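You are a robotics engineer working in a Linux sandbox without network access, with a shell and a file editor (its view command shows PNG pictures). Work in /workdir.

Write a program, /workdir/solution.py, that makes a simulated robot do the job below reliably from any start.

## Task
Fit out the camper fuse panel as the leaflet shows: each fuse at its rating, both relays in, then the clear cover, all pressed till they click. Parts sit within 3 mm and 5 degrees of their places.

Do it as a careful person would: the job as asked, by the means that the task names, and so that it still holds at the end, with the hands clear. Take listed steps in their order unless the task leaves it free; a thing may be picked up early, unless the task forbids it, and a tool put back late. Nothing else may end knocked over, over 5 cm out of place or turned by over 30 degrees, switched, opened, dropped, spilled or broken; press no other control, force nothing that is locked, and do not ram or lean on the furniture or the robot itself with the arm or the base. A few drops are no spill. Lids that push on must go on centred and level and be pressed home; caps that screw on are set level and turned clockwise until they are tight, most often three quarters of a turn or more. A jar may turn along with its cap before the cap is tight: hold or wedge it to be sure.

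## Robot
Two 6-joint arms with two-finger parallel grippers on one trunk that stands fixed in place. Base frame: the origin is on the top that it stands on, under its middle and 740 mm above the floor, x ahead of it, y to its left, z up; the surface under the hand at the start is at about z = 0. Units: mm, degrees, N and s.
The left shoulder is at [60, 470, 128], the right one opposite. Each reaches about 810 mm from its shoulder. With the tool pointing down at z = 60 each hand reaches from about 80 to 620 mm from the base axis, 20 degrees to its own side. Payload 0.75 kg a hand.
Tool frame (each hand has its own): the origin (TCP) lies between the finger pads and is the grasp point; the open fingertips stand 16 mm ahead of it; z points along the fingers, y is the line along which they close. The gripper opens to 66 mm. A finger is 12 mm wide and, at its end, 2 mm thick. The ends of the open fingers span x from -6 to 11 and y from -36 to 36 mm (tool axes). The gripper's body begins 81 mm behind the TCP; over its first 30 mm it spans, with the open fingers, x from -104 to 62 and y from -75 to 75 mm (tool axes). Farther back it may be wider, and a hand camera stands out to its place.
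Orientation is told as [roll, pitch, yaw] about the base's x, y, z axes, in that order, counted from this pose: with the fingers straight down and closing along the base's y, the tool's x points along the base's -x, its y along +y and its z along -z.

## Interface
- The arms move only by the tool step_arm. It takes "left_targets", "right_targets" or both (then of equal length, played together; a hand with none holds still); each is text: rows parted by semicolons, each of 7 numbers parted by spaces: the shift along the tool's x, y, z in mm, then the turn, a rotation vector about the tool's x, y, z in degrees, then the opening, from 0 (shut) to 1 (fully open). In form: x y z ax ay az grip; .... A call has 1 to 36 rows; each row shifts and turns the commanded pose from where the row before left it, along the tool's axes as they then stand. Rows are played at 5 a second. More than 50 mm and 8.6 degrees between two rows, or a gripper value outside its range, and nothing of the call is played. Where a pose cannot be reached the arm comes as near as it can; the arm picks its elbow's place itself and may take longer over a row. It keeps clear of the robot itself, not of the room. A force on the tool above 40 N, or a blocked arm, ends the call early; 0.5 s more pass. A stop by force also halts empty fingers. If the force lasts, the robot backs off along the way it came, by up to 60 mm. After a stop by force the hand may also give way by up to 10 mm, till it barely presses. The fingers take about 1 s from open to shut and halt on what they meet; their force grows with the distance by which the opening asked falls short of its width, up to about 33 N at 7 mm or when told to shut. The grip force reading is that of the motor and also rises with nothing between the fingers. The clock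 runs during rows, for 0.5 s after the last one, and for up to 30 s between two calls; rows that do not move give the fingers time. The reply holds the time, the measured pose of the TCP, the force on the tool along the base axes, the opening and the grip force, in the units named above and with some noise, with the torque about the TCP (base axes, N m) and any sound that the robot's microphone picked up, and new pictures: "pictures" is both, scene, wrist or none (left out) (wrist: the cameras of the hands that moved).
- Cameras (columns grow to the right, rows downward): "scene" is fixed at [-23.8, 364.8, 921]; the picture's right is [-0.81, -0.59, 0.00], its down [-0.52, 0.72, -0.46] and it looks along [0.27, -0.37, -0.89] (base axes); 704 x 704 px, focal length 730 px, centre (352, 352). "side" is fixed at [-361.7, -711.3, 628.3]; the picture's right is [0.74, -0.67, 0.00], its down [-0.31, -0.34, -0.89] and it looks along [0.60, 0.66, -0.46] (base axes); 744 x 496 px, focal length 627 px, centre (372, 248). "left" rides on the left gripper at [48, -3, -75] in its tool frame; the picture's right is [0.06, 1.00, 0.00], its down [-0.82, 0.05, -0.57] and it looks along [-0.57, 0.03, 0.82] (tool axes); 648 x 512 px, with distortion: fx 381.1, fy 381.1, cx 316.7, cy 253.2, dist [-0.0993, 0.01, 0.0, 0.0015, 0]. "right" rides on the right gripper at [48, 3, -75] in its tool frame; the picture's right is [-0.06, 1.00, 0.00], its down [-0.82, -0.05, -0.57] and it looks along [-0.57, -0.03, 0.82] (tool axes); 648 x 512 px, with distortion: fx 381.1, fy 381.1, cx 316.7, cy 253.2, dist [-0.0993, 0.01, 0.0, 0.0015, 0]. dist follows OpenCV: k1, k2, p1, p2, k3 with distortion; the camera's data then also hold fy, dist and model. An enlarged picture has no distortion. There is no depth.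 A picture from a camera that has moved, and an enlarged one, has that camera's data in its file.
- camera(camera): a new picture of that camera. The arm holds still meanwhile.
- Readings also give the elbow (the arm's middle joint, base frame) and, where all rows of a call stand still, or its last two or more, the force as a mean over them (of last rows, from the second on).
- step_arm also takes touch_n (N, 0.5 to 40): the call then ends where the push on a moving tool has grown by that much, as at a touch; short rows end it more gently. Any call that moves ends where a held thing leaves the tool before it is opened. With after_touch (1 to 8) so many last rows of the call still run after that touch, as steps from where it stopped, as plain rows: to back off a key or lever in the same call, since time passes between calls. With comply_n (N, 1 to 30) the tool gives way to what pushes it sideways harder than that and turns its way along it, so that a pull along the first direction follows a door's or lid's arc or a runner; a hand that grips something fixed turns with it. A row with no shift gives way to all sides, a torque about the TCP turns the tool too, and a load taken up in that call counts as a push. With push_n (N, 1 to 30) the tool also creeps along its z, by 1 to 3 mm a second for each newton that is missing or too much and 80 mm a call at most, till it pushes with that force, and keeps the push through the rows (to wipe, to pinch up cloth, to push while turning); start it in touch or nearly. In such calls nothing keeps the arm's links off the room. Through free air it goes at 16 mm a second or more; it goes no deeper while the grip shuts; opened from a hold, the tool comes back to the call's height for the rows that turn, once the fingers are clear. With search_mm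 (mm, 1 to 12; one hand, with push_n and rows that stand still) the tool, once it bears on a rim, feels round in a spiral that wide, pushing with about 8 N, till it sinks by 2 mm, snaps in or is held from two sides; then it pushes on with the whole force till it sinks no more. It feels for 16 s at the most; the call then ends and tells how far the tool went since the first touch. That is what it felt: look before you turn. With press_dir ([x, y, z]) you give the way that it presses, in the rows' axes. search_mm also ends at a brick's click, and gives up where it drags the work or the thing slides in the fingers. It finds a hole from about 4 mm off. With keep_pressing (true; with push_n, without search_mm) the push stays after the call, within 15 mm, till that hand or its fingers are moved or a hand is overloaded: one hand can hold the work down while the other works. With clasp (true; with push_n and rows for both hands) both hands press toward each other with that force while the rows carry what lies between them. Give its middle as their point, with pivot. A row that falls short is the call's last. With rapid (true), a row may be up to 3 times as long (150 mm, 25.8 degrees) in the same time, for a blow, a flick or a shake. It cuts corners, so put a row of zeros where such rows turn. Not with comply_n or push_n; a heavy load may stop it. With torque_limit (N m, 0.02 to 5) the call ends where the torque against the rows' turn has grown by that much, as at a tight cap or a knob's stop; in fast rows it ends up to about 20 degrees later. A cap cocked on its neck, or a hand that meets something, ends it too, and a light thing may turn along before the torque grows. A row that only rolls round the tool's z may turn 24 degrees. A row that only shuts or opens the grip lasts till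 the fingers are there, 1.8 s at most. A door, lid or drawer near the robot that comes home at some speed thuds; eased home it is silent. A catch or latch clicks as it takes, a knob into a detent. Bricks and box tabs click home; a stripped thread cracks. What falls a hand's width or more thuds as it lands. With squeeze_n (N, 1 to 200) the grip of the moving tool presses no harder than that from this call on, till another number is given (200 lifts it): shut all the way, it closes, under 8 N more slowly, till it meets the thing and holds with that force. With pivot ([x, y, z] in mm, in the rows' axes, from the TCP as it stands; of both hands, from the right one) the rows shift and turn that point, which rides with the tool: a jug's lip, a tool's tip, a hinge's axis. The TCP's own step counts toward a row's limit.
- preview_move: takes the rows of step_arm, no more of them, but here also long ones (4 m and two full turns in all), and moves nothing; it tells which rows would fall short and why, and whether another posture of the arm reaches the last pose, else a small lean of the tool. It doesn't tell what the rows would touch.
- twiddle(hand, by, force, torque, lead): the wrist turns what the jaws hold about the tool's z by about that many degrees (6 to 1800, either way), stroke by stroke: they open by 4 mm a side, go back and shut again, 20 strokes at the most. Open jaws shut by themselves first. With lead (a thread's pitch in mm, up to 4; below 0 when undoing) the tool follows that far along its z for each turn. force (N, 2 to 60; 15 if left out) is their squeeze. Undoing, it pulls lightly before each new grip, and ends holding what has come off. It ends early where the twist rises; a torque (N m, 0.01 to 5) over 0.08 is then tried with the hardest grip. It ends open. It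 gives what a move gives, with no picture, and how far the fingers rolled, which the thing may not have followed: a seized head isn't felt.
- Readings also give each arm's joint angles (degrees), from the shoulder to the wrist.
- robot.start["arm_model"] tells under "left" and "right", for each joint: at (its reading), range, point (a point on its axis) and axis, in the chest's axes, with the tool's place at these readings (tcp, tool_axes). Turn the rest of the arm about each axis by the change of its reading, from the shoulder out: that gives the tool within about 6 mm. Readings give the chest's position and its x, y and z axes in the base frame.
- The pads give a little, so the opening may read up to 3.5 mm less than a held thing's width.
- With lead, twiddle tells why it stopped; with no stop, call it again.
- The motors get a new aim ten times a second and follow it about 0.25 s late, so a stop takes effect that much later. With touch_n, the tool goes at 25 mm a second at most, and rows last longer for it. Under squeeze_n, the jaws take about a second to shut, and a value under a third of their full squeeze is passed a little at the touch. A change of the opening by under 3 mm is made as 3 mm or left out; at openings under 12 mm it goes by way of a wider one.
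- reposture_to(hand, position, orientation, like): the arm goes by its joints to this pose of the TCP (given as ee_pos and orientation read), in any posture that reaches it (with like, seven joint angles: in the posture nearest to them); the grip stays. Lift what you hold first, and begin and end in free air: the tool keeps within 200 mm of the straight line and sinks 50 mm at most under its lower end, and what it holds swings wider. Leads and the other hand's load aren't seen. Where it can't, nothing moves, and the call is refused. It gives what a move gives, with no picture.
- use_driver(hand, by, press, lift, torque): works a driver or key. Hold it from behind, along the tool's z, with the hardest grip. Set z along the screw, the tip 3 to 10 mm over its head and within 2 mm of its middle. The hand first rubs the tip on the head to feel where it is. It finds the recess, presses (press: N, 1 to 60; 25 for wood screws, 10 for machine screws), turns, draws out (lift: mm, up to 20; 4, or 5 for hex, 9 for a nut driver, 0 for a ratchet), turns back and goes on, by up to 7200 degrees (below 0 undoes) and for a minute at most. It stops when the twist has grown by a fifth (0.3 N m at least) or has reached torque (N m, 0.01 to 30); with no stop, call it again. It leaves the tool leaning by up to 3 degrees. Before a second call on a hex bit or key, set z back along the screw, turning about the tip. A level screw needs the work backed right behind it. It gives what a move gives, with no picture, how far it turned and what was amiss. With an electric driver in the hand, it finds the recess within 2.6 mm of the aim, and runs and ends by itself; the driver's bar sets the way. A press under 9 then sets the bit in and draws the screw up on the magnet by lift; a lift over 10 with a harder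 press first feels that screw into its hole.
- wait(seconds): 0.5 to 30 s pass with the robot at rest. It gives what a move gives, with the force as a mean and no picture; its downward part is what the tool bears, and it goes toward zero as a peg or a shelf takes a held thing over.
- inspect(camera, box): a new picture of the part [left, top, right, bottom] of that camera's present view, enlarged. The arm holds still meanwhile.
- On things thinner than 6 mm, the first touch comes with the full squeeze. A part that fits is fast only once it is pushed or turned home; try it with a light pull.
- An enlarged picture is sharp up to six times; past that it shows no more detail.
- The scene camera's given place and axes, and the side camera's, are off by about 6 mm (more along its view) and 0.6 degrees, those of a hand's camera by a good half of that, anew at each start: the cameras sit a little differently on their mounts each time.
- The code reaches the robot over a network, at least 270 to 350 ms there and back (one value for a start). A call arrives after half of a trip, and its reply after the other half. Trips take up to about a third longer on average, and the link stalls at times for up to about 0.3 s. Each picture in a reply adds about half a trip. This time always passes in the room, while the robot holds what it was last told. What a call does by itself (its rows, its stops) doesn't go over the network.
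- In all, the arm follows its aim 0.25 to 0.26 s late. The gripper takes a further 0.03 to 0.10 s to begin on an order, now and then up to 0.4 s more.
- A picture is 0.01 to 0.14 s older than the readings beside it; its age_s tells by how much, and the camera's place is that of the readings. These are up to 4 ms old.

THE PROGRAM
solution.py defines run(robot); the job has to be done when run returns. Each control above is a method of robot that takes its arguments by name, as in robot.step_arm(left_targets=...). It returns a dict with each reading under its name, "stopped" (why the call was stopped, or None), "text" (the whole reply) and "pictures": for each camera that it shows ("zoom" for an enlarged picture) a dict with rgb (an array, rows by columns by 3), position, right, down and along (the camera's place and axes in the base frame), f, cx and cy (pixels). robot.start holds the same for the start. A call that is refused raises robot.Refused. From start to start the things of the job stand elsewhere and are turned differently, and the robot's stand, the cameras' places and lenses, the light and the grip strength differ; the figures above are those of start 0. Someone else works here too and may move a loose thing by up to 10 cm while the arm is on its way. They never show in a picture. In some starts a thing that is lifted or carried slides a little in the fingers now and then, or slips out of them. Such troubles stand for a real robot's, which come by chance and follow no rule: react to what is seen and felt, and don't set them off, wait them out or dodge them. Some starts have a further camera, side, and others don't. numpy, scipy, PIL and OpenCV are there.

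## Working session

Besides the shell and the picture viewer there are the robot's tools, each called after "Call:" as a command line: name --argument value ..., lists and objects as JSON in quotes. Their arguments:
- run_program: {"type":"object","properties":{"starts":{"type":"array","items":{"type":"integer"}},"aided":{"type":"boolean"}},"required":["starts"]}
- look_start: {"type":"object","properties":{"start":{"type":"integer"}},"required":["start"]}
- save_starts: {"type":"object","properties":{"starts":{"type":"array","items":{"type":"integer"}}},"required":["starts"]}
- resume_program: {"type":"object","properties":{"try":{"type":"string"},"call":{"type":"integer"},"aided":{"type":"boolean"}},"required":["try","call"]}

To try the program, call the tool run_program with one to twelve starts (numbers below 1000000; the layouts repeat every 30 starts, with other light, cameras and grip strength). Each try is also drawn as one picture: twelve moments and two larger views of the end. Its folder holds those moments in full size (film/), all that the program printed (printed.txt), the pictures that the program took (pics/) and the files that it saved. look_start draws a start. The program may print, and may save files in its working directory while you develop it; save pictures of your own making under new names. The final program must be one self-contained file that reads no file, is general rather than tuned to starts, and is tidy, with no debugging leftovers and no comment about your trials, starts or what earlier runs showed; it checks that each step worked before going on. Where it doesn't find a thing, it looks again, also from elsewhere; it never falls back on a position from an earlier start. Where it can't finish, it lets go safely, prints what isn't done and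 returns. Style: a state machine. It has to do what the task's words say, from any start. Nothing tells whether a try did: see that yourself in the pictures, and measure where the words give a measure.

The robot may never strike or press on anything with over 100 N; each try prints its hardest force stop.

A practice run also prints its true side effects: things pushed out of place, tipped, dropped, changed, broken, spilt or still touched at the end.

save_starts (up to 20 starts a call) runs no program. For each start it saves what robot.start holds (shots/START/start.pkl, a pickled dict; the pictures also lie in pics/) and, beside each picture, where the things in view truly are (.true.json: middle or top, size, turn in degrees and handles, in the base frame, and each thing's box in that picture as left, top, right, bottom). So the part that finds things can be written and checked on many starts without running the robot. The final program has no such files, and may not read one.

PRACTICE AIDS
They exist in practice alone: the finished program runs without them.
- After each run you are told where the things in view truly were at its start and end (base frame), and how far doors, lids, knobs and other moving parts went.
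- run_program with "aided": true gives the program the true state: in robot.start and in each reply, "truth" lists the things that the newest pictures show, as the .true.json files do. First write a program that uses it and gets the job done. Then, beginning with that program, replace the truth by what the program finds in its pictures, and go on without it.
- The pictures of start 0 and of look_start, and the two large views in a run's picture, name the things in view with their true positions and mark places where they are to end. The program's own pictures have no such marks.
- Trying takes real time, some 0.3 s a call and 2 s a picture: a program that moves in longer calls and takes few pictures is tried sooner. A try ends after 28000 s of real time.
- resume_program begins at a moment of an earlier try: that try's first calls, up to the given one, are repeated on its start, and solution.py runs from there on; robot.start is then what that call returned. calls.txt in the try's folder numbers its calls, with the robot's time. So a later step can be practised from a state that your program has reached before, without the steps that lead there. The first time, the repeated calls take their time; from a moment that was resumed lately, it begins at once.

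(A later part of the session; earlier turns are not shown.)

```bash
cd /workdir && cat src/k_bench.py src/l_plan.py src/m_moves.py
```

```text
# ---------------------------------------------------------------------------
# What is known of the bench
# ---------------------------------------------------------------------------
class Bench:
    def __init__(self, arms):
        self.panel = self.leaflet = self.wood = None
        self.holders = []
        self.parts = parts_in_order()
        self.spare = Part("spare fuse", "purple", FUSE, None)
        self.robot_blocks = [(np.eye(4), (-48, -48, 0), (48, 48, 75)),
                             (np.eye(4), (-25, -25, 0), (25, 25, 1000))]
        self.robot_blocks += [(shift(*arm.linkage.shoulder[:2]), (-110, -105, 0), (105, 105, 25))
                              for arm in arms]

    def blocks(self, without=None):
        found = [(np.eye(4), (-2000, -2000, -200), (2000, 2000, 0))] + self.robot_blocks
        if self.panel is not None:
            found += [(self.panel, low, high) for low, high in PANEL_BOXES]
        if self.leaflet is not None:
            found += [(self.leaflet @ LEAFLET_SLOPE, (-4, -218, 0), (10, 218, 302)),
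                      (self.leaflet, (110, -218, 0), (200, 218, 215))]
        found += [(pose, shape.low, shape.high) for shape, pose in self.holders]
        for part in self.parts + [self.spare]:
            if part is without or part.pose is None:
                continue
            shape = part.shape
            if part.rough and shape is not COVER:
                half = 11 if shape is FUSE else 20
                found.append((flat(*part.pose[:2, 3], 0), (-half, -half, 0), (half, half, 44)))
            else:
                found.append((part.pose, shape.all_points.min(axis=0), shape.high))
        return Blocks(found)

    def support(self, point):
        """The height of the bench, a holder or the panel under a point."""
        tops = [(self.panel, low, high) for low, high in PANEL_BOXES[:2]]
        tops += [(pose, shape.low, shape.high) for shape, pose in self.holders]
        heights = [0.0]
        for pose, low, high in tops:
            local = apply(inv(pose), point)[:2]
            if (local > low[:2]).all() and (local < high[:2]).all():
                heights.append(high[2])
        return max(heights)

    def is_bare(self, points):
        """Whether bare wood was seen under all these points."""
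        rows, columns = np.rint((points[:, :2] - [MAP_X[0], MAP_Y[0]]) / CELL).astype(int).T
        inside = (rows >= 0) & (rows < len(MAP_X)) & (columns >= 0) & (columns < len(MAP_Y))
        return inside.all() and self.wood[rows, columns].min() > 0

    def seat_for(self, part, pose, panel=None):
        """Of a part's seated poses, the one that is turned most like this pose."""
        seat = (self.panel if panel is None else panel) @ part.seat
        return max((seat @ twin for twin in part.shape.twins),
                   key=lambda other: np.trace((inv(other) @ pose)[:3, :3]))

    def in_socket(self, part, pose):
        error = twist(inv(self.seat_for(part, pose)) @ pose)
        highest = error[5] + (part.shape is COVER) * COVER.high[1] * abs(np.radians(error[0]))
        return (norm(error[:3]) < 12 and norm(error[3:5]) < (9 if part.shape is COVER else 5.5)
                and -4 < error[5] and highest < part.shape.travel - 3)

    def hide_fitted(self, view):
        for part in self.parts:
            if part.fitted:
                view.hide(part.pose, part.shape.points, 4)
        return view

    def hide_pale(self, view):
        """Marks the things that could be taken for the cover."""
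        view.hide(self.panel, LABEL, 4)
        if self.leaflet is not None:
            view.hide(self.leaflet, LEAFLET_POINTS, 8)
        return self.hide_fitted(view)

    def find_leaflet(self, views):
        score, pose = spot_area(bench_map(views, "white", 0), np.array([0, -212]),
                                np.array([30, 212]), range(-42, 43, 3))
        if score > 0.25:
            self.leaflet = pose

    def read(self, views):
        """Finds where the loose things are in pictures that together show the bench."""
        for view in views:
            for pose, low, high in self.robot_blocks[:1] + self.robot_blocks[2:]:
                view.hide(pose, corners(low, high), 3)
            view.hide(self.panel, LABEL, 4)
            self.hide_fitted(view)
        self.find_leaflet(views)
        for view in views:
            self.hide_pale(view)
        self.wood = blur(bench_map(views, "wood", 0), 2)
        self.find_holders(views)
        self.find_loose_parts(views)

    def outline(self):
        """For each cell of the map, whether it lies within the bench's top."""
        wood = cv2.morphologyEx((self.wood > 0.3).astype(np.uint8), cv2.MORPH_OPEN, disc(8))
        return stencil(wood.shape[::-1], [np.argwhere(wood)[:, ::-1]] if wood.any() else []) > 0

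    def find_holders(self, views):
        brown = bench_map(views, "brown", 18)
        cells = np.stack(np.meshgrid(MAP_X, MAP_Y, [10.0], indexing="ij"), -1).reshape(-1, 3)
        self.holders = []
        for shape in (FUSE_HOLDER, RELAY_HOLDER):
            score, pose = spot_area(brown, shape.low[:2], shape.high[:2], range(0, 180, 3))
            if score > 0.3:
                self.holders.append((shape, pose))
                covered = Blocks([(pose, shape.low, shape.high)]).gaps(cells) < 5
                brown[covered.reshape(brown.shape)] = -1

    def find_loose_parts(self, views):
        cover = self.parts[-1]
        if not cover.fitted:
            clear = np.where(self.outline(), bench_map(views, "clear", 20), np.float32(-0.5))
            score, pose = spot_area(clear, COVER.low[:2], COVER.high[:2], range(0, 180, 3))
            cover.pose, cover.rough = pose if score > 0.25 else None, True
        loose = [part for part in self.parts[:-1] + [self.spare] if not part.fitted]
        for colour in dict.fromkeys(part.colour for part in loose):
            alike = [part for part in loose if part.colour == colour]
            if colour == "grey":
                views = [view.without(cover.pose, COVER.points) for view in views]
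            places = spot_patches(views, colour, *((12, 18) if colour == "grey" else (8, 30)))
            places = [place for _, place in sorted(places, key=lambda item: -self.odds(*item))]
            for part in alike:
                part.rough = True
                part.pose = part.shape.placed(np.eye(4), places.pop(0)) if places else None
            for part in alike:
                part.other_places = places[:3]

    def odds(self, score, place):
        """A loose part is likely on a holder, and unlikely on the panel or far from it."""
        score *= {0: 1, HOLDER_Z: 2}.get(self.support(place), 0.3)
        return score / (1 + (norm(place[:2] - self.panel[:2, 3]) / 330) ** 6)

# ---------------------------------------------------------------------------
# Choosing an arm and a grip, and a place to set a part down if one grip can't do
# ---------------------------------------------------------------------------
STEEPEST = 56.0
STAND_OFF = 35.0
PROUD = 5.0
GOOD_ENOUGH = 4.0
TOPPLE = 12.0
TIPS = np.array([(x, 0, 16) for x in FINGER_SECTIONS[0][1:3]])
SLACK = 3.0  # allowed for a part that is set down a little off its place


class Grip:
    """`hold` is the part's pose in the tool's axes."""

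    def __init__(self, hold, width, cost=0.0, spare=14):
        self.hold, self.width, self.cost = hold, width, cost
        self.opening = int(width + spare)

    def tool(self, pose):
        return pose @ inv(self.hold)


@functools.lru_cache(maxsize=None)
def grips_for(shape, up):
    """The grips on a shape that rests with `up`, in its own axes, pointing up."""
    up = np.array(up) / norm(up)
    lowest = (shape.points @ up).min()
    angles = (0, 10, 20) if shape is COVER else (0, 10, 20, 28, 35, 45, 55, 70, 90, 135, 145, 180)
    found = []
    for axis, angle, flip in itertools.product((0, 1), {*angles, *(-a for a in angles)}, (1, -1)):
        closing = flip * np.eye(3)[axis]
        ahead = rot(angle * np.eye(3)[axis]) @ -UP
        width = shape.size[axis]
        if (width > FULL_OPENING - 10 or abs(closing @ up) > 0.5
                or -ahead @ up < np.cos(np.radians(STEEPEST))):
            continue
        turn = np.c_[np.cross(closing, ahead), closing, ahead]
        for along in (0, -30, 30) if shape is COVER else (0,):
            pad = np.array([0, along, shape.high[2] - {FUSE: 8, RELAY: 12, COVER: 13}[shape]])
            tool = frame(turn, pad) @ shift(*-PAD)
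            raised = max(0.0, lowest + 0.8 - (apply(tool, TIPS) @ up).min())
            cost = abs(along) / 40 + (3 if width < 15 else 0) + (0.3 if axis else 0)
            tool = shift(*(raised * up)) @ tool
            cost += 1.5 * blindness(shape, inv(tool))
            found.append(Grip(inv(tool), width, cost))
            if -ahead @ up > 0.99:
                found.append(Grip(inv(tool), width, cost + 1, spare=7))
            if -ahead @ up > 0.99 and shape is RELAY:
                found += [Grip(inv(tool @ shift(z=-15)), width, cost + 2 + 1 / spare, spare)
                          for spare in (7, 12)]
    return found


def lean_of(tool):
    return np.degrees(np.arccos(np.clip(-tool[2, 2], -1, 1)))


def awkwardness(arm, tool, slack=0):
    """How badly a tool pose suits an arm; infinite if it is out of reach, or within `slack` of it."""
    q = arm.joints_for(tool, margin=7 + slack, longest=592 - 2 * slack)
    if q is None or q[4] < 14 + slack:
        return np.inf
    return ramp(q[2], 50, 30) + ramp(q[4], 35, 14) + (lean_of(tool) / 40) ** 2


def strain(arm, tool, opening, blocks, slack):
    """The cost of working at a tool pose, with the ways to it from above and from behind."""
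    if lean_of(tool) > STEEPEST + 1:
        return np.inf
    cost = awkwardness(arm, tool, slack)
    if cost < np.inf:
        cost = max(cost, awkwardness(arm, shift(z=STAND_OFF) @ tool, slack),
                   awkwardness(arm, tool @ shift(z=-STAND_OFF), slack))
    if cost < np.inf:
        room = min(blocks.room_for(tool @ shift(z=-back), hand_points(opening)) for back in (0, 12))
        cost += 0 if room > 0 else 3 - 2 * room if room > 0.7 * slack - 2.5 else np.inf
    return cost


class Plan:
    """Which arm takes a part how, and the pose to which it brings it."""

    def __init__(self, cost=np.inf, arm=None, grip=None, target=None):
        self.cost, self.arm, self.grip, self.target = cost, arm, grip, target
        self.final = False


class Planner:
    def __init__(self, bench, arms, active, part):
        self.bench, self.arms, self.active, self.part = bench, arms, active, part
        self.shape = part.shape
        self.blocks = bench.blocks(without=part)
        self.goals = [shift(z=PROUD) @ bench.panel @ part.seat @ twin for twin in self.shape.twins]
        self.endings, self.standings = {}, {}

    def grips(self, pose):
        return grips_for(self.shape, tuple(pose[2, :3].round(1)))

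    def strain(self, arm, grip, pose, slack=0):
        tool = grip.tool(pose)
        misses = sum(other is arm and alike(tool, missed, 15, 15) for other, missed in self.part.misses)
        return strain(arm, tool, grip.opening, self.blocks, slack) + 0.8 * misses ** 2

    def ending(self, arm, grip):
        if (arm, grip) not in self.endings:
            self.endings[arm, grip] = min(((self.strain(arm, grip, goal), goal) for goal in self.goals),
                                          key=lambda item: item[0])
        return self.endings[arm, grip]

    def direct(self, pose, slack=0):
        """The best way from this pose into the panel with one grip."""
        best = Plan()
        for arm, grip in itertools.product(self.arms, self.grips(pose)):
            cost, goal = self.ending(arm, grip)
            cost += grip.cost + (0 if arm is self.active else 0.4)
            if cost < best.cost:
                cost += self.strain(arm, grip, pose, slack)
                if cost < best.cost:
                    best = Plan(cost, arm, grip, goal)
        best.final = True
        return best

    def stands(self):
        """Poses in which the part could stand upright, each with the cost of going on from it."""
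        return [(rest, self.direct(rest, SLACK).cost)
                for station in itertools.islice(self.stations(), 12)
                for rest in station if rest[2, 2] > 0.9]

    def standing(self, arm, grip):
        """The cost of standing the part up with this grip, and of going on from there."""
        if (arm, grip) not in self.standings:
            self.standings[arm, grip] = min(
                [self.strain(arm, grip, shift(z=2) @ rest, 1) + onward
                 for rest, onward in self.stands if onward < np.inf], default=np.inf)
        return self.standings[arm, grip]

    def prospect(self, pose):
        """The cost of going on from this pose: into the panel, or else by standing it up."""
        if any(alike(pose, other, 25, 20) for other in self.part.rests):
            return np.inf
        if self.shape is FUSE and pose[2, 2] > 0.9:
            return TOPPLE
        cost = self.direct(pose, SLACK).cost
        if cost == np.inf and self.shape is RELAY and abs(pose[2, 2]) < 0.5:
            cost = 3 + min([self.strain(arm, grip, pose, SLACK) + self.standing(arm, grip)
                            for arm in self.arms for grip in self.grips(pose)
                            if grip.hold[2, 2] < -0.5 and self.standing(arm, grip) < np.inf],
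                           default=np.inf)
        return cost

    def stations(self):
        """For each of some bare places, nearest first, the poses in which the part could rest."""
        shape, here = self.shape, self.shape.centre(self.part.pose)
        turns = [(0, 0, 0), (90, 0, 0), (-90, 0, 0), (0, 90, 0), (0, -90, 0)]
        rests = [frame(turn) for turn in turns[:{COVER: 1, FUSE: 3, RELAY: 5}[shape]]]
        ring = np.array([turn_z(yaw)[:, 0] * r for yaw in range(0, 360, 30) for r in (0, 32)])
        places = [np.array([x, y, 0.0]) for x in range(140, 480, 40) for y in range(-480, 340, 40)]
        for place in sorted(places, key=lambda place: norm(place - here)):
            if self.is_free(place + ring):
                poses = [shape.placed(flat(0, 0, yaw) @ rest, place)
                         for rest in rests for yaw in range(0, 360, 30)]
                yield [shift(z=-apply(pose, shape.all_points)[:, 2].min()) @ pose for pose in poses
                       if shape is not COVER or self.is_free(apply(pose, shape.hull) * [1, 1, 0])]

    def is_free(self, places):
        return self.bench.is_bare(places) and self.blocks.gaps(places + 15 * UP).min() > 12

    def by_station(self, picks, best, worst=np.inf):
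        """Improves on a plan by setting the part down on the way, with one of these picks.

        A rest from which there is no way on counts as `worst`.
        """
        for tried, station in enumerate(self.stations()):
            if not picks or tried > 40 or (tried > 6 and best.cost < picks[0][0] + GOOD_ENOUGH + 1):
                break
            for rest in station:
                usable = [pick for pick in picks if lean_of(pick[2].tool(rest)) < STEEPEST]
                onward = 1.5 + min(self.prospect(rest), worst) if usable else np.inf
                for cost, arm, grip in usable:
                    if cost + onward < best.cost:
                        fall = max(0.0, 0.5 - apply(grip.tool(rest), TIPS)[:, 2].min())
                        cost += onward + fall / 2 + self.strain(arm, grip, shift(z=2 + fall) @ rest)
                        if cost < best.cost:
                            best = Plan(cost, arm, grip, shift(z=fall) @ rest)
        return best if best.cost < np.inf else None

    def plan(self):
        pose = self.part.pose
        best = self.direct(pose)
        if best.cost < GOOD_ENOUGH:
            return best
        self.part.rests.append(pose)
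        picks = [(self.strain(arm, grip, pose) + grip.cost, arm, grip)
                 for arm in self.arms for grip in self.grips(pose)]
        picks.sort(key=lambda pick: pick[0])
        return self.by_station([pick for pick in picks if pick[0] < np.inf], best)

# ---------------------------------------------------------------------------
# Getting about
# ---------------------------------------------------------------------------
RELUCTANCE = [0.1, 2.0, 0.1, 0.5, 0.1, 0.1]  # to use a joint for fine moves
# Ways round obstacles: how far the hand rises, and how far it draws back to its shoulder.
DETOURS = [(0, 0), (30, 0), (65, 0), (65, 60), (120, 0), (120, 90), (190, 60), (150, 180), (230, 180)]


def joint_path(arm, stops, pace):
    """Joint readings, one for each row, that ease from each stop to the next."""
    path = []
    for a, b in zip(stops, stops[1:]):
        way = twist(inv(arm.linkage.pose(a)) @ arm.linkage.pose(b))
        rows = max(abs(b - a).max() / 4.5, norm(way[:3]) / 4.5, norm(way[3:]) / 24) / pace
        count = int(rows + 1.5 * min(rows, 1)) + 1
        path += [a + (b - a) * (1 - np.cos(np.pi * i / count)) / 2 for i in range(1, count + 1)]
    return path


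def path_room(arm, path, blocks, points):
    """The least room to spare along a path; less is asked for near its ends."""
    poses = [arm.true_pose(q) for q in path]
    room = []
    for q, pose in zip(path, poses):
        elbow, wrist = arm.linkage.chain(q)[1][2:4]
        forearm = np.linspace(elbow, wrist, 6)
        room.append(min(blocks.room_for(pose, points), blocks.gaps(forearm).min() - 35))
    places = np.array([pose[:3, 3] for pose in poses])
    wanted = np.min([np.full(len(path), 15.0)] + [
        room[end] - 1 + 0.25 * norm(places - places[end], axis=1) for end in (0, -1)], axis=0)
    return (room - wanted).min()


def travel(arm, target, blocks, load=None):
    """Takes the hand, and the points of its load, to a pose by a way that is clear."""
    points = hand_points(int(max(arm.width, arm.opening)))
    if load is not None:
        points = np.vstack([points, np.c_[load, np.zeros(len(load))]])
    first, last = arm.q, arm.joints_for(target, strict=False)
    best = (-np.inf, None)
    for rise, back in DETOURS:
        stops = [first]
        for pose in (arm.pose, target) if rise else ():
            inward = (arm.linkage.shoulder - pose[:3, 3]) * [1, 1, 0]
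            via = shift(*(inward / norm(inward) * min(back, norm(inward) - 200) + rise * UP)) @ pose
            stops.append(arm.joints_for(via, strict=False, longest=592))
        if any(q[4] < 5 for q in stops[1:]):
            continue
        path = joint_path(arm, stops + [last], 1.0 if load is None else 0.75)
        room = path_room(arm, [first] + path, blocks, points)
        if room > best[0]:
            best = (room, path)
        if room >= 0:
            break
    if arm.follow(best[1], hold=2)["stopped"] or arm.settle(target, 12) > 20:
        raise Halted


def aimed(arm, point, distance, yaw, tilt):
    """The tool pose from which the hand's camera sees a point clear of the fingers."""
    tool = tool_pose((0, 0, 0), yaw, tilt)
    camera = tool @ arm.camera
    ray = camera[:3, :3] @ (0, -0.36, 1)
    return shift(*(point - camera[:3, 3] - ray / norm(ray) * distance)) @ tool


def nearest_pose(arms, active, poses_for, blocks, opening, room):
    """Of some tool poses, the arm and pose that are easiest to get to; None if there are none."""
    best = (np.inf, None)
    for arm in arms:
        for tool in poses_for(arm):
            cost = awkwardness(arm, tool)
            if cost < best[0]:
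                cost += abs(arm.joints_for(tool) - arm.q).max() / 150 if arm is active else 1.5
                if cost < best[0] and blocks.room_for(tool, hand_points(opening)) > room:
                    best = (cost, (arm, tool))
    return best[1]


class Descent:
    """Brings a point of the tool straight down onto its place.

    The joints stick and slip, so the command is only ever shifted by what is still missing.
    """

    def __init__(self, arm, target, point):
        self.arm, self.target, self.point = arm, target, point

    @property
    def offset(self):
        return apply(self.arm.pose, self.point) - apply(self.target, self.point)

    @property
    def height(self):
        return self.offset[2]

    def nudge(self, way, turn):
        """Shifts the command so as to move the point this way and turn the tool by this much."""
        arm = self.arm
        tool, places, axes = arm.linkage.chain(arm.q)
        levers = np.cross(axes, apply(tool, self.point) - places)
        motion = np.vstack([np.radians(levers.T), 0.5 * axes.T, np.diag(RELUCTANCE)])
        turns = np.linalg.lstsq(motion, np.r_[way, 0.5 * turn, np.zeros(6)], rcond=None)[0]
        if arm.send([arm.linkage.pose(arm.angles(arm.command) + turns)], 1)["stopped"]:
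            raise Halted

    def touch(self, lowest=0.6):
        """Lowers the point till it is at this height over its place, or something stops it."""
        arm = self.arm
        for height in (22, 12) if self.height < 22 else (12,):
            if arm.move(shift(z=height) @ self.target, 5)["stopped"]:
                raise Halted
        unloaded, unspent = arm.force[2], 0.0
        for _ in range(16):
            before = self.offset
            if before[2] < lowest or unspent > 7 or (unspent > 2 and arm.force[2] > max(unloaded, 2) + 8):
                break
            step = 2.5 if before[2] > 6 else 1.5
            self.nudge(np.r_[-0.7 * before[:2], -step], 0.3 * rotvec(self.target @ inv(arm.pose)))
            sunk = before[2] - self.height
            unspent = max(0.0, unspent + step - 2 * sunk)
```

```bash
cd /workdir && cat src/g_find.py src/e_colour.py; cat dev.py; cat e_drop.py
```

```text
# ---------------------------------------------------------------------------
# Finding things: roughly on a map of the bench, then closely in one picture
# ---------------------------------------------------------------------------
CELL = 2.5
FIXED = 1e-3
MAP_X, MAP_Y = np.arange(-20, 690, CELL), np.arange(-740, 480, CELL)


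def bench_map(views, colour, z):
    """For each cell of the level z, the evidence for a colour: from -1 to 1, and 0 if unseen."""
    total = count = 0.0
    for view in views:
        like, shown = view.plan(likeness(view, colour), np.eye(4), MAP_X, MAP_Y, z)
        steepness = view.pose[2, 3] / np.hypot(view.pose[2, 3], np.hypot(
            MAP_X[:, None] - view.pose[0, 3], MAP_Y - view.pose[1, 3]))
        weight = shown * (steepness > 0.45) * steepness ** 2
        total, count = total + weight * (2 * like - 1), count + weight
    return (total / np.maximum(count, 0.15)).astype(np.float32)


def spot_area(evidence, low, high, yaws, rim=8.0):
    """The level pose at which a rectangle is best filled and its rim clear, and how well."""
    steps = np.arange(-int((max(norm(low), norm(high)) + rim) / CELL), 1) * CELL
    grid = np.stack(np.meshgrid(*[np.r_[steps, -steps[-2::-1]]] * 2, indexing="ij"), -1)
    best = (-1.0, None)
    for yaw in yaws:
        local = grid @ turn_z(yaw)[:2, :2]
        beyond = np.maximum(low - local, local - high).max(axis=2)
        inside = ramp(beyond, CELL / 2, -CELL / 2).astype(np.float32)
        template = 2 * inside - (beyond < rim)
        score = cv2.filter2D(evidence, -1, template, borderType=cv2.BORDER_CONSTANT)
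        r, c = np.unravel_index(score.argmax(), score.shape)
        if score[r, c] / abs(template).sum() > best[0]:
            best = (score[r, c] / abs(template).sum(), flat(MAP_X[r], MAP_Y[c], yaw))
    return best


def spot_patches(views, colour, radius, z):
    """Places of lone patches of a colour, the clearest first, each with its score."""
    found = []
    core, outer = (disc(r / CELL).astype(np.float32) for r in (radius, radius + 26))
    gap = disc((radius + 18) / CELL)
    outer -= np.pad(gap, (len(outer) - len(gap)) // 2)
    for view in views:
        like = np.maximum(bench_map([view], colour, z), 0)
        like = cv2.morphologyEx(like, cv2.MORPH_CLOSE, disc(2))
        score = cv2.filter2D(like, -1, core / core.sum()) - cv2.filter2D(like, -1, outer / outer.sum())
        score = blur(score, 1.5)
        for r, c in np.argwhere((score == cv2.dilate(score, gap)) & (score > 0.12)):
            place = np.array([MAP_X[r], MAP_Y[c], z])
            sight = view.pose[:3, 3] - place
            found.append((score[r, c] * (sight[2] / norm(sight)) ** 2, place))
    places = []
    for score, place in sorted(found, key=lambda item: -item[0]):
        if all(norm(place - other) > 28 for _, other in places):
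            places.append((score, place))
    return places


def colour_finder(view, colour, shape, pose, held=False):
    """Goes by a part's colour, less its faint glow on other things, lettering and glare filled in."""
    like = likeness(view, colour)
    if shape is FUSE and (like > 0.9).any():
        _, saturation, value = tones(view)
        chroma = saturation * value
        usual = np.percentile(chroma[like > 0.9], 80)
        glow = (0.1, 0.28) if colour in ("green", "blue") and not held else (0.18, 0.5)
        glare = ramp(chroma, 45, 65) * ramp(value, 200, 240)
        like *= np.maximum(ramp(chroma / usual, *glow), glare)
    pixels_per_mm = view.focal[0] / norm(shape.centre(pose) - view.pose[:3, 3])
    like = cv2.morphologyEx(like, cv2.MORPH_CLOSE, disc(5 if shape is COVER else 1 + 1.2 * pixels_per_mm))
    if shape is FUSE:
        filled = binary_fill_holes(like > 0.7)
        holes = cv2.dilate((filled & (like <= 0.7)).astype(np.uint8), disc(2))
        like = np.maximum(like, holes * cv2.erode(filled.astype(np.uint8), disc(1)))
    return AreaFinder(view, like, shape)


def close_finder(view, colour, shape, pose, held=False):
    if shape is RELAY:
        return EdgeFinder(view, shape, pose)
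    return colour_finder(view, colour, shape, pose, held)


def mark_darkness(view, shape, pose):
    """How much darker the place of the mark is than the top face as a whole, up to 1."""
    middle = shape.mark.mean(axis=0)
    mark = np.vstack([middle + spread * (shape.mark - middle) for spread in (0.15, 0.35, 0.55, -0.25)])
    face = np.array([(x, y, middle[2]) for x in range(-10, 11, 4) for y in range(-10, 11, 4)])
    dark, light = (sample(view.grey, view.pixels(pose, points)) for points in (mark, face))
    return 1 - np.median(dark) / (np.percentile(light, 60) + 1)


def keyed(view, shape, pose):
    """The pose turned about its axis so that the mark is in place, if that can be seen."""
    sight = (inv(pose) @ view.pose)[:3, 3] - shape.high * UP
    if (shape.mark is None or sight[2] < 0.17 * norm(sight)
            or not view.shows(view.pixels(pose, shape.high * UP))):
        return pose
    poses = [pose @ flat(0, 0, yaw) for yaw in (0, 90, 180, 270)]
    darkness = np.array([mark_darkness(view, shape, guess) for guess in poses])
    second, first = np.sort(darkness)[-2:]
    return poses[darkness.argmax()] if first > max(second, 0) + 0.35 else pose


def metal_evidence(view, colour, shape, body):
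    """For each pixel, whether it shows a pin: from -1 to 1, and 0 behind a finger."""
    if shape is RELAY:
        green = blur(view.rgb[..., 1], 0.7)
        ring = cv2.dilate(body, np.ones((9, 9)), iterations=int(np.sqrt(body.sum()) / 10) + 1) > body
        usual = np.percentile(green[ring], 70) if ring.any() else 255
        metal = np.maximum(likeness(view, "brass"), ramp(green, usual + 15, usual + 35)
                           * ramp(green, 180, 210) * (body == 0))
    else:
        metal = 1 - sum(likeness(view, name) for name in ("wood", "brown", colour))
    return (2 * metal - 1) * (view.hidden == 0)


def right_way_up(view, colour, shape, pose, margin=0.0):
    """Of the poses with the same outline, the one that the pins and the mark agree with.

    With a margin (mm squared), the given pose stands unless another is better by that much.
    """
    body = stencil(view.size, [view.pixels(pose, shape.points)])
    evidence = metal_evidence(view, colour, shape, body)
    pixels_per_mm = view.focal[0] / norm(shape.centre(pose) - view.pose[:3, 3])

    def agreement(guess):
        eye = (inv(guess) @ view.pose)[:3, 3]
        pins = stencil(view.size, [view.pixels(guess, corners(*pin)) for pin in shape.pins])
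        score = evidence[(pins > 0) & ((body == 0) | (eye[2] < 0))].sum()
        if guess[2, 2] > 0.9:
            score = max(score, 0.0)
        if shape.mark is not None and eye[2] > shape.high[2]:
            mark = stencil(view.size, [view.pixels(guess, shape.mark)]) > 0
            darkness = ramp(mark_darkness(view, shape, guess), 0.15, 0.45)
            score += 3 * (2 * darkness * (evidence[mark] < 0) - 1).sum()
        return score / pixels_per_mm ** 2

    guesses = [shape.placed(pose @ turn, shape.centre(pose)) for turn in shape.look_alikes()]
    best = max((guess for guess in guesses if shape is RELAY or guess[2, 2] > -0.7), key=agreement)
    return pose if margin and agreement(best) < max(agreement(pose) + margin, 10) else best


def freedom(pose, axis, turn_about, turn_across, shift_along, shift_across):
    """How far a fit may move a pose about and along each of its own axes, given one axis."""
    along = abs(np.asarray(axis, float) @ pose[:3, :3]) > 0.7
    return np.r_[np.where(along, turn_about, turn_across), np.where(along, shift_along, shift_across)]


def level(shape, pose):
    """The nearest pose in which the body rests on one of its faces."""
    up = pose[2, :3]
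    face = pose[:3, :3] @ (np.sign(up) * (abs(up) == abs(up).max()))
    axis = np.cross(face, (0, 0, 1))
    turn = rot(axis / max(norm(axis), 1e-9) * np.degrees(np.arccos(min(face[2], 1.0))))
    return shape.placed(turn @ pose[:3, :3], shape.centre(pose))


def at_height(view, shape, pose, foot):
    """The pose slid along the line of sight till the body's foot is at this height."""
    sight = shape.centre(pose) - view.pose[:3, 3]
    return shift(*(sight * (foot - shape.foot(pose)) / sight[2])) @ pose


def find_part(view, colour, shape, centre, reach, support):
    """A resting part's pose from a picture of its place, and how well it fits.

    `support` gives the height of what lies under a point.
    """
    rests = [np.eye(4), frame((90, 0, 0))] + [frame((0, 90, 0))] * (shape is FUSE)
    turns = [[flat(0, 0, yaw) @ rest for yaw in range(0, 180, 6)] for rest in rests]
    pose = shape.placed(np.eye(4), centre)
    pose, fill = colour_finder(view, colour, shape, pose).match(
        [shape.placed(turn, centre) for turn in turns[0][::2] + turns[1][::2]], reach)
    if fill < 0.1:
        return pose, 0.0
    finder = close_finder(view, colour, shape, pose)
    guesses = []
    for group, foot in itertools.product(turns, (0, shape.pin_length, HOLDER_Z, DECK_Z, DECK_Z + 6)):
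        poses = [at_height(view, shape, shape.placed(turn, shape.centre(pose)), foot) for turn in group]
        guess, fill = finder.match(poses, 10)
        ground = support(shape.centre(guess))
        if foot == ground or (group is turns[0] and (0 < foot - ground <= shape.pin_length
                                                     or (foot, ground) == (HOLDER_Z, 0))):
            guesses.append((fill, foot, guess))
    found = []
    for fill, foot, guess in sorted(guesses, key=lambda item: -item[0])[:3]:
        guess, _ = finder.fit(guess, freedom(guess, UP, 8, FIXED, 1, 8), finder.reaches[:2] * 2)
        guess = right_way_up(view, colour, shape, guess)
        if guess[2, 2] > 0.9 and foot == 0:  # on the bench, its pins can only point up
            guess = shape.placed(guess @ frame((180, 0, 0)), shape.centre(guess))
        guess = at_height(view, shape, guess, foot)
        guess, quality = finder.fit(guess, freedom(guess, UP, 5, FIXED, 0.3, 5))
        found.append(((fill + quality) / 2, quality, at_height(view, shape, guess, foot)))
    score, quality, pose = max(found, key=lambda item: item[0], default=(0.0, 0.0, pose))
    if quality < 0.5:
        leaning, ground = pose, support(shape.centre(pose))
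        for reaches in ((4, 3, 2.5, 1.5), (1.5, 0.8, 0.5, 0.4)):
            leaning = at_height(view, shape, leaning, np.clip(shape.foot(leaning), ground, ground + 9))
            leaning, other = finder.fit(leaning, (12, 12, 12, 1, 1, 1), reaches)
        if other > max(0.65, quality + 0.3) and abs(leaning[2, :3]).max() < 0.99:
            return keyed(view, shape, leaning), other
    return keyed(view, shape, pose), score


def fit_cover(view, guess, reach):
    """The cover's pose at the height and slope of the guess, and how well it fits."""
    finder, foot = colour_finder(view, "clear", COVER, guess), COVER.foot(guess)
    pose = finder.match([COVER.placed(flat(0, 0, yaw) @ guess, COVER.centre(guess))
                         for yaw in range(-20, 21, 2)], reach)[0]
    for stage in (1, 2):
        pose = at_height(view, COVER, pose, foot)
        if stage == 2:
            slides = sorted(range(-100, 101, 5), key=abs)
            pose = finder.match([pose @ shift(y=y) for y in slides], 2)[0]
        pose, quality = finder.fit(pose, freedom(pose, UP, 5, FIXED, 1, 8), (7, 4, 2.5, 1.5, 1))
    inside = (stencil(view.size, [view.pixels(pose, COVER.points)]) > 0) & (view.hidden == 0)
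    fill = 2 * finder.image[inside].sum() / (inside.sum() + 1) - 1
    return at_height(view, COVER, pose, foot), (quality + fill) / 2


def find_cover(view, guess, support):
    """The cover's pose on the bench, on the panel, or propped on something; and its fit."""
    guess = level(COVER, guess)
    best, quality = fit_cover(view, at_height(view, COVER, guess, 0.0), 35)
    if max(support(point) for point in apply(best, COVER.hull)) > 0:
        guess, quality = best, quality + 0.03
        for foot, slope in ((LABEL_Z + 2, 0), (0, 5), (0, -5), (0, 9), (0, -9)):
            other = at_height(view, COVER, guess @ frame((slope, 0, 0)), foot)
            other, better = fit_cover(view, other, 20)
            if better > quality:
                best, quality = other, better
    return best, quality


def rechecked(view, colour, shape, pose):
    """A relay's pose turned over or round, if this picture plainly shows it so."""
    return keyed(view, shape, right_way_up(view, colour, shape, pose, 60)) if shape is RELAY else pose


def find_again(view, colour, shape, pose):
    """A part's pose from the hand that is about to take it; None if it isn't there."""
    if shape is COVER:
        pose, quality = fit_cover(view, pose, 12)
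        return pose if quality > 0.35 else None
    finder = close_finder(view, colour, shape, pose)
    best, least = None, 0.85
    for yaw in (0, -5, 5, -10, 10):
        match, fill = finder.match([shape.placed(flat(0, 0, yaw) @ pose, shape.centre(pose))], 12)
        guess, quality = finder.fit(match, freedom(match, UP, 4, FIXED, 2, 4))
        if quality < 0.8 and abs(guess[2, 3] - match[2, 3]) > 3:
            guess, quality = finder.fit(match, freedom(match, UP, 4, FIXED, FIXED, 4))
        if fill + quality > least:
            best, least = guess, fill + quality + 0.03
    return None if best is None else rechecked(view, colour, shape, best)


def centred(shape, hold):
    """A part's pose in the tool's axes once the fingers have squared and centred it."""
    axis = hold[:3, abs(hold[1, :3]).argmax()]
    turn = rot(np.degrees(np.cross(axis, (0, np.sign(axis[1]), 0)))) @ hold[:3, :3]
    return shape.placed(turn, shape.centre(hold) * [1, 0, 1])


def blindness(shape, hold):
    """From 0 to 1, how nearly the hand's camera looks along a held fuse, which hides its lean."""
    _, y, z = apply(inv(hold), EYE) - shape.high * UP
    return ramp(np.degrees(np.arctan2(abs(y), z)), 16, 8) if shape is FUSE else 0.0


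def find_held(view, colour, shape, hold):
    """A held part's pose in the tool's axes, from where it was before; None if it isn't seen."""
    pose, closing = view.tool @ hold, view.tool[:3, 1]
    whole = copy.copy(view)
    whole.hidden = np.zeros_like(view.hidden)
    finder = close_finder(whole, colour, shape, pose, held=True)
    sigma = freedom(pose, closing, 6, 0.6, 0.7, 4)
    tight = sigma / [1 + 30 * blindness(shape, hold), 1, 1, 1, 1, 1]
    best, quality = finder.fit(finder.match([pose], 3)[0] if shape is RELAY else pose, tight)
    if shape is FUSE and (quality < 0.7 or not alike(best, pose, 5, 8)):
        outline = EdgeFinder(whole, shape, pose)  # glare takes a face's colour, but not its edges
        other, better = outline.fit(outline.match([pose], 3)[0], tight)
        if better > 0.75:
            best, quality = other, better
    if quality < 0.7:
        poses = [shape.placed(frame(angle * closing) @ pose, shape.centre(pose) + near * view.pose[:3, 2])
                 for near in (0, -5, 5, 10) for angle in (0, -8, 8, -16, 16, -26, 26, -38, 38)]
        other = finder.fit(finder.match(poses, 12)[0], sigma, [1.6 * r for r in finder.reaches[:2]])[0]
        other, better = finder.fit(other, sigma)
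        if better > quality + 0.12:
            best, quality = other, better
    found = inv(view.tool) @ rechecked(view, colour, shape, best)
    if shape is COVER:  # its ends are seen too poorly to tell of a shift along it
        found = found @ shift(y=(apply(inv(found), PAD) - apply(inv(hold), PAD))[1])
    return found if quality > 0.35 else None

# ---------------------------------------------------------------------------
# Colours, with the bench's wood as the reference
# ---------------------------------------------------------------------------
WOOD = np.array([1.0, 0.85, 0.65])
# The cameras' tone curve makes hue and saturation depend on brightness; these
# tables give them at the brightnesses in LEVELS.
LEVELS = [40, 70, 120, 200, 250]
WOOD_SATURATION = [0.45, 0.43, 0.40, 0.34, 0.27]
VIVID_SATURATION = [0.86, 0.79, 0.68, 0.60, 0.48]
HUE_RANGES = {"red": (-20, [7, 8, 10, 12, 13]), "orange": ([7, 8, 10, 12, 13], [22, 25, 29, 35, 40]),
              "yellow": ([31, 32, 34, 38, 42], 75), "green": (80, 165), "blue": (200, 250),
              "purple": (255, 320), "brown": (15, [28.5, 28.5, 28.7, 30.5, 31.5]),
              "wood": ([28.5, 28.5, 28.7, 30.5, 31.5], 42)}


def bench_colour(views):
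    """The commonest colour of the bench in one camera's pictures, red taken as 1."""
    seen = []
    for view in views:
        image, shown = view.plan(view.rgb, np.eye(4), np.arange(100, 480, 4.0),
                                 np.arange(-500, 350, 4.0), 0.0)
        seen.append(image[shown & (image[..., 0] > 70) & (image.max(axis=2) < 250)])
    seen = np.vstack(seen)
    tints = np.log((seen[:, 1:] + 1) / seen[:, :1])
    tint = np.median(tints, axis=0)
    for reach in (0.2, 0.1, 0.06):
        tint = np.median(tints[norm(tints - tint, axis=1) < reach], axis=0)
    return np.r_[1.0, np.exp(tint)]


def tones(view):
    """Hue, saturation and brightness of a picture after white balance."""
    balanced = blur(view.rgb, 0.7) * (WOOD / view.bench).astype(np.float32)
    hue, saturation, value = cv2.split(cv2.cvtColor(balanced, cv2.COLOR_RGB2HSV))
    return wrap(hue - 150) + 150, saturation * value / (value + 4), value


def likeness(view, colour):
    """How much each pixel looks like this colour, from 0 to 1."""
    hue, saturation, value = tones(view)

    def limit(table):
        return np.interp(value, LEVELS, np.broadcast_to(table, len(LEVELS)))

    paleness = 1 - saturation / limit(WOOD_SATURATION)
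    if colour == "grey":
        like = ramp(paleness, 0.15, 0.55) * ramp(value, 35, 75)
    elif colour == "clear":
        like = ramp(paleness, 0.05, 0.45) * ramp(value, 50, 80)
    elif colour == "white":
        like = ramp(paleness, 0.2, 0.45) * ramp(value, 55, 90)
    elif colour == "brass":
        like = ramp(paleness, -0.2, -0.5) * ramp(np.minimum(hue - 20, 62 - hue), 0, 4) * ramp(value, 15, 35)
    else:
        low, high = map(limit, HUE_RANGES[colour])
        like = ramp(np.minimum(hue - low, high - hue), -1.5, 1.5) * ramp(saturation * value, 8, 20)
        vivid = ramp(saturation - limit(VIVID_SATURATION), -0.08, 0.08)
        if colour in ("brown", "wood"):
            like *= ramp(paleness, 0.4, 0.2) * (1 - vivid)
        elif colour == "orange":
            like *= vivid
        elif colour == "yellow":  # paled by glare, it still differs from wood in hue
            like *= np.maximum(vivid, ramp(hue, 41, 45) * ramp(saturation, 0.28, 0.38))
        else:
            like *= ramp(saturation + 0.22 * ramp(value, 200, 250), 0.3, 0.5)
    return like.astype(np.float32)


# ======== development only ========
import pickle,os,sys,types,time,glob,json
np.set_printoptions(suppress=True,precision=2,linewidth=200)
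_m=types.ModuleType('sol'); sys.modules['sol']=_m
for _n,_c in list(globals().items()):
    if isinstance(_c,type) and _n in('View','Arm','Linkage','Bench','Part','Grip','Plan','Job','Blocks','Descent','Shape'): _c.__module__='sol'; setattr(_m,_n,_c)
SHAPES=dict(FUSE=FUSE,RELAY=RELAY,COVER=COVER,FUSE_HOLDER=FUSE_HOLDER,RELAY_HOLDER=RELAY_HOLDER)
class Spy:
    def __init__(s,r,n=0): s.r,s.n,s.start,s.Refused,s.t,s.truth=r,n,r.start,r.Refused,0,{}
    def __getattr__(s,k):
        f=getattr(s.r,k)
        def g(**kw):
            s.n+=1
            try: x=f(**kw)
            except s.Refused as e: print('   !!REFUSED',k,e); raise
            s.t=x.get('t',s.t)
            for t in x.get('truth',[]) or []: s.truth.setdefault(t['name'],[]).append((s.n,t))
            ex=[l for l in x['text'].split('\n') if l and not l.startswith(('t:','left_','right_','left j','right j','chest','pict','stops so far')) ]
            if ex and k in('step_arm','reposture_to'): print('   !!',s.n,k[:4],[e.replace('the commanded pose is now the measured one','').replace('since the first touch','')[:100] for e in ex])
            return x
        return g
class Pk(pickle.Pickler):
    def persistent_id(s,o):
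        if isinstance(o,Spy): return 'robot'
        if isinstance(o,Shape): return [k for k,v in SHAPES.items() if v is o][0]
    def reducer_override(s,o):
        if isinstance(o,View):
            d=dict(o.__dict__); d['rgb']=cv2.imencode('.png',o.rgb.astype(np.uint8))[1]; d['grey']=None; d['hidden']=np.packbits(o.hidden)
            return _mkview,(),d,None,None,_setview
        return NotImplemented
def _mkview(): return View.__new__(View)
def _setview(v,d):
    v.__dict__.update(d); v.rgb=cv2.imdecode(d['rgb'],1).astype(np.float32); v.grey=v.rgb.mean(2); v.hidden=np.unpackbits(d['hidden'])[:v.grey.size].reshape(v.grey.shape)
for _f in(_mkview,_setview): _f.__module__='sol'; setattr(_m,_f.__name__,_f)
def save(o,f):
    with open(f,'wb') as h: Pk(h).dump(o)
def load(f,robot=None):
    class U(pickle.Unpickler):
        def persistent_load(s,k): return robot if k=='robot' else SHAPES[k]
    return U(open(f,'rb')).load()
def light(a):
    b=copy.copy(a); b.optics=None; b.sightings=[]; b.reply={k:v for k,v in a.reply.items() if k not in('pictures','truth')}; return b
SPY=None
def watch(name,fmt):
    f=globals()[name]
    def g(*a,**k):
        r=f(*a,**k); print('    ',name,fmt(r,*a,**k)); return r
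    globals()[name]=g
def install(robot):
    global SPY
    SPY=robot; os.makedirs('st',exist_ok=True)
    import builtins; _lf=open('log.txt','w')
    def _pr(*a,**k):
        builtins.print(*a,file=_lf,flush=True)
        if a and str(a[0]).startswith('Not done'): builtins.print(*a)
    globals()['print']=_pr
    step=Job.step
    def mystep(s,state):
        for a in s.arms: a.reply={k:v for k,v in a.reply.items() if k not in('pictures','truth')}
        save((s,state),f'st/{SPY.n:04d}_{state}.pkl')
        print(f'[{SPY.n}] t={SPY.t:.0f} {state} {s.part.name if s.part else ""} {s.arm.side if s.arm else ""}',flush=True)
        t0=time.process_time()
        try: r=getattr(s,state)()
        except (Halted,Dropped,s.robot.Refused) as e:
            import traceback; print('   EXC',type(e).__name__,[f'{x.name}:{x.lineno}' for x in traceback.extract_tb(e.__traceback__)][1:],s.arm.pose[:3,3],s.arm.width)
            class J: 
                robot=s.robot
            def boom(): raise e
            setattr(s,state,boom)
            try: r=step(s,state)
            finally: delattr(s,state)
        if state=='plan' and s.plan_made:
            p=s.plan_made; sg=lambda T:int(round(lean_of(T)*np.sign(-T[2,0]+1e-6)))
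            print('     plan',p.arm.side,sg(p.grip.tool(s.part.pose)),'>',sg(p.grip.tool(p.target)),'open',p.grip.opening,'cost %.1f'%p.cost,'final' if p.final else ('station',p.target[:3,3],p.target[2,:3]),'cpu %.1f'%(time.process_time()-t0))
        if state=='calibrate' and s.bench.panel is not None:
            print('     panel',twist(s.bench.panel))
            for a in s.arms: print('     ',a.side,len(a.sightings),a.offsets,a.mount,a.mount_prior[1][3]<1,'resid',np.array([twist(inv(s.bench.panel)@a.true_pose(q)@a.camera@seen) for q,seen,w in a.sightings]).std(0))
        if state=='read':
            b=s.bench; print('     leaflet',None if b.leaflet is None else twist(b.leaflet@shift(96.5))[2:5],'holders',[twist(p)[2:5] for _,p in b.holders],[(p.colour,None if p.pose is None else p.pose[:2,3].round(),len(p.other_places)) for p in b.parts if not p.fitted])
        return r
    Job.step=mystep
    look=Arm.look
    def mylook(s,*a,**k):
        v=look(s,*a,**k); v.n=SPY.n; w=copy.copy(v); w.arm=light(s); save(w,f'st/v{SPY.n:04d}.pkl'); return v
    Arm.look=mylook
    watch('find_part',lambda r,v,*a:f'v{v.n} q={r[1]:.2f} {a[1].centre(r[0])} up {r[0][2,:3]} moved {a[1].centre(r[0])-a[2]}')
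    watch('fit_cover',lambda r,v,g,*a:f'v{v.n} q={r[1]:.2f} {twist(r[0])} moved {twist(inv(g)@r[0])}')
    watch('find_again',lambda r,v,c,sh,p:f'v{SPY.n} q={LASTQ[0]:.2f} fill={LASTQ[1]:.2f} '+('None' if r is None else str(twist(inv(p)@r))))
    watch('find_held',lambda r,v,c,sh,p:f'v{SPY.n} q={LASTQ[0]:.2f} w={v.width} '+('None' if r is None else str(twist(inv(p)@r))))
    tp=track_panel
    def mytp(v,g,reach,sigma):
        r=tp(v,g,reach,sigma)
        if reach<10: print('     panel here',f'v{v.n}',None if r is None else (len(r[1]),twist(inv(g)@r[0])))
        return r
    globals()['track_panel']=mytp
    touch,push=Descent.touch,Arm.push
    def mytouch(s,*a):
        n=SPY.n; LASTQ[2]=s; touch(s,*a); print('     touch',SPY.n-n,s.offset,'F',s.arm.force,'rot',rotvec(s.arm.pose@inv(s.target)))
    def mypush(s,f,*a):
        r=push(s,f,*a); tool,places,axes=s.linkage.chain(s.q)
        print(f'       {"F" if f>7 else "f"}{f} {LASTQ[2].offset} {s.force} lead',s.angles(s.command)-s.q,'rot',rotvec(s.pose@inv(LASTQ[2].target))); return r
    Descent.touch,Arm.push=mytouch,mypush
    settle=Arm.settle
    def mysettle(s,t,*a):
        n=SPY.n; d=s.pose[:3,3]-t[:3,3]; r=settle(s,t,*a)
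        if not a or SPY.n>n: print('     settle' if not a else '     SHORT',d,s.pose[:3,3]-t[:3,3],'F',s.force)
        return r
    Arm.settle=mysettle
    ag=Arm.grip
    def mygrip(s,o,*a,**k):
        r=ag(s,o,*a,**k)
        if k: print('     grip',s.width,s.reply[s.side+'_grasp_force'])
        return r
    Arm.grip=mygrip
LASTQ=[0,0,None]
_fp,_mt=Finder.fit,Finder.match
def _myfit(*a,**k):
    r=_fp(*a,**k); LASTQ[0]=r[1]; return r
def _mymatch(*a,**k):
    r=_mt(*a,**k); LASTQ[1]=r[1]; return r
Finder.fit,Finder.match=_myfit,_mymatch
def resume(robot,run,n,state=None):
    f=sorted(glob.glob(f'/workdir/runs/{run}/st/{n:04d}_{state or "*"}.pkl'),key=os.path.getmtime)[0]
    spy=Spy(robot,n); install(spy); job,state=load(f,spy)
    for a in job.arms: a.__dict__.setdefault('clicks',0); a.__dict__.setdefault('adrift',False)
    for p in job.bench.parts: p.__dict__.setdefault('rests',[]); p.__dict__.setdefault('misses',[])
    job.__dict__.setdefault('clicks_before',0)
    return job,state
def run(robot):
    spy=Spy(robot); install(spy); Job(spy).run()
def run(robot):
    spy=Spy(robot); install(spy); job=Job(spy)
    rng=np.random.default_rng(int(abs(robot.start['left_ee_pos'][0]*10+robot.start['right_ee_pos'][1]*1000)))
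    todo={p.name:rng.uniform(0.05,0.95) for p in job.bench.parts if rng.random()<0.6}
    follow=Arm.follow; carry=Job.carry; flag=[None]
    def mycarry(s):
        flag[0]=todo.pop(s.part.name,None)
        try: return carry(s)
        finally: flag[0]=None
    def myfollow(s,path,hold=1,learn=True):
        if flag[0] is not None and len(path)>3:
            k=max(1,int(len(path)*flag[0])); flag[0]=None
            follow(s,path[:k],0); print('#### DROP',s.pose[:3,3].round())
            s.grip(min(66,s.width+8),3); s.opening=0; path=path[k:]
            return follow(s,path,hold+3,learn)
        return follow(s,path,hold,learn)
    Job.carry=mycarry; Arm.follow=myfollow
    def finish(s,old=Job.finish):
        if s.part is None: return old(s)
        print('#### GAVE UP',s.part.name)
        if s.grip: old(s)
        s.part.fitted=True; s.part.pose=s.bench.panel@s.part.seat
        return 'next_part'
    Job.finish=finish
    job.run()
```

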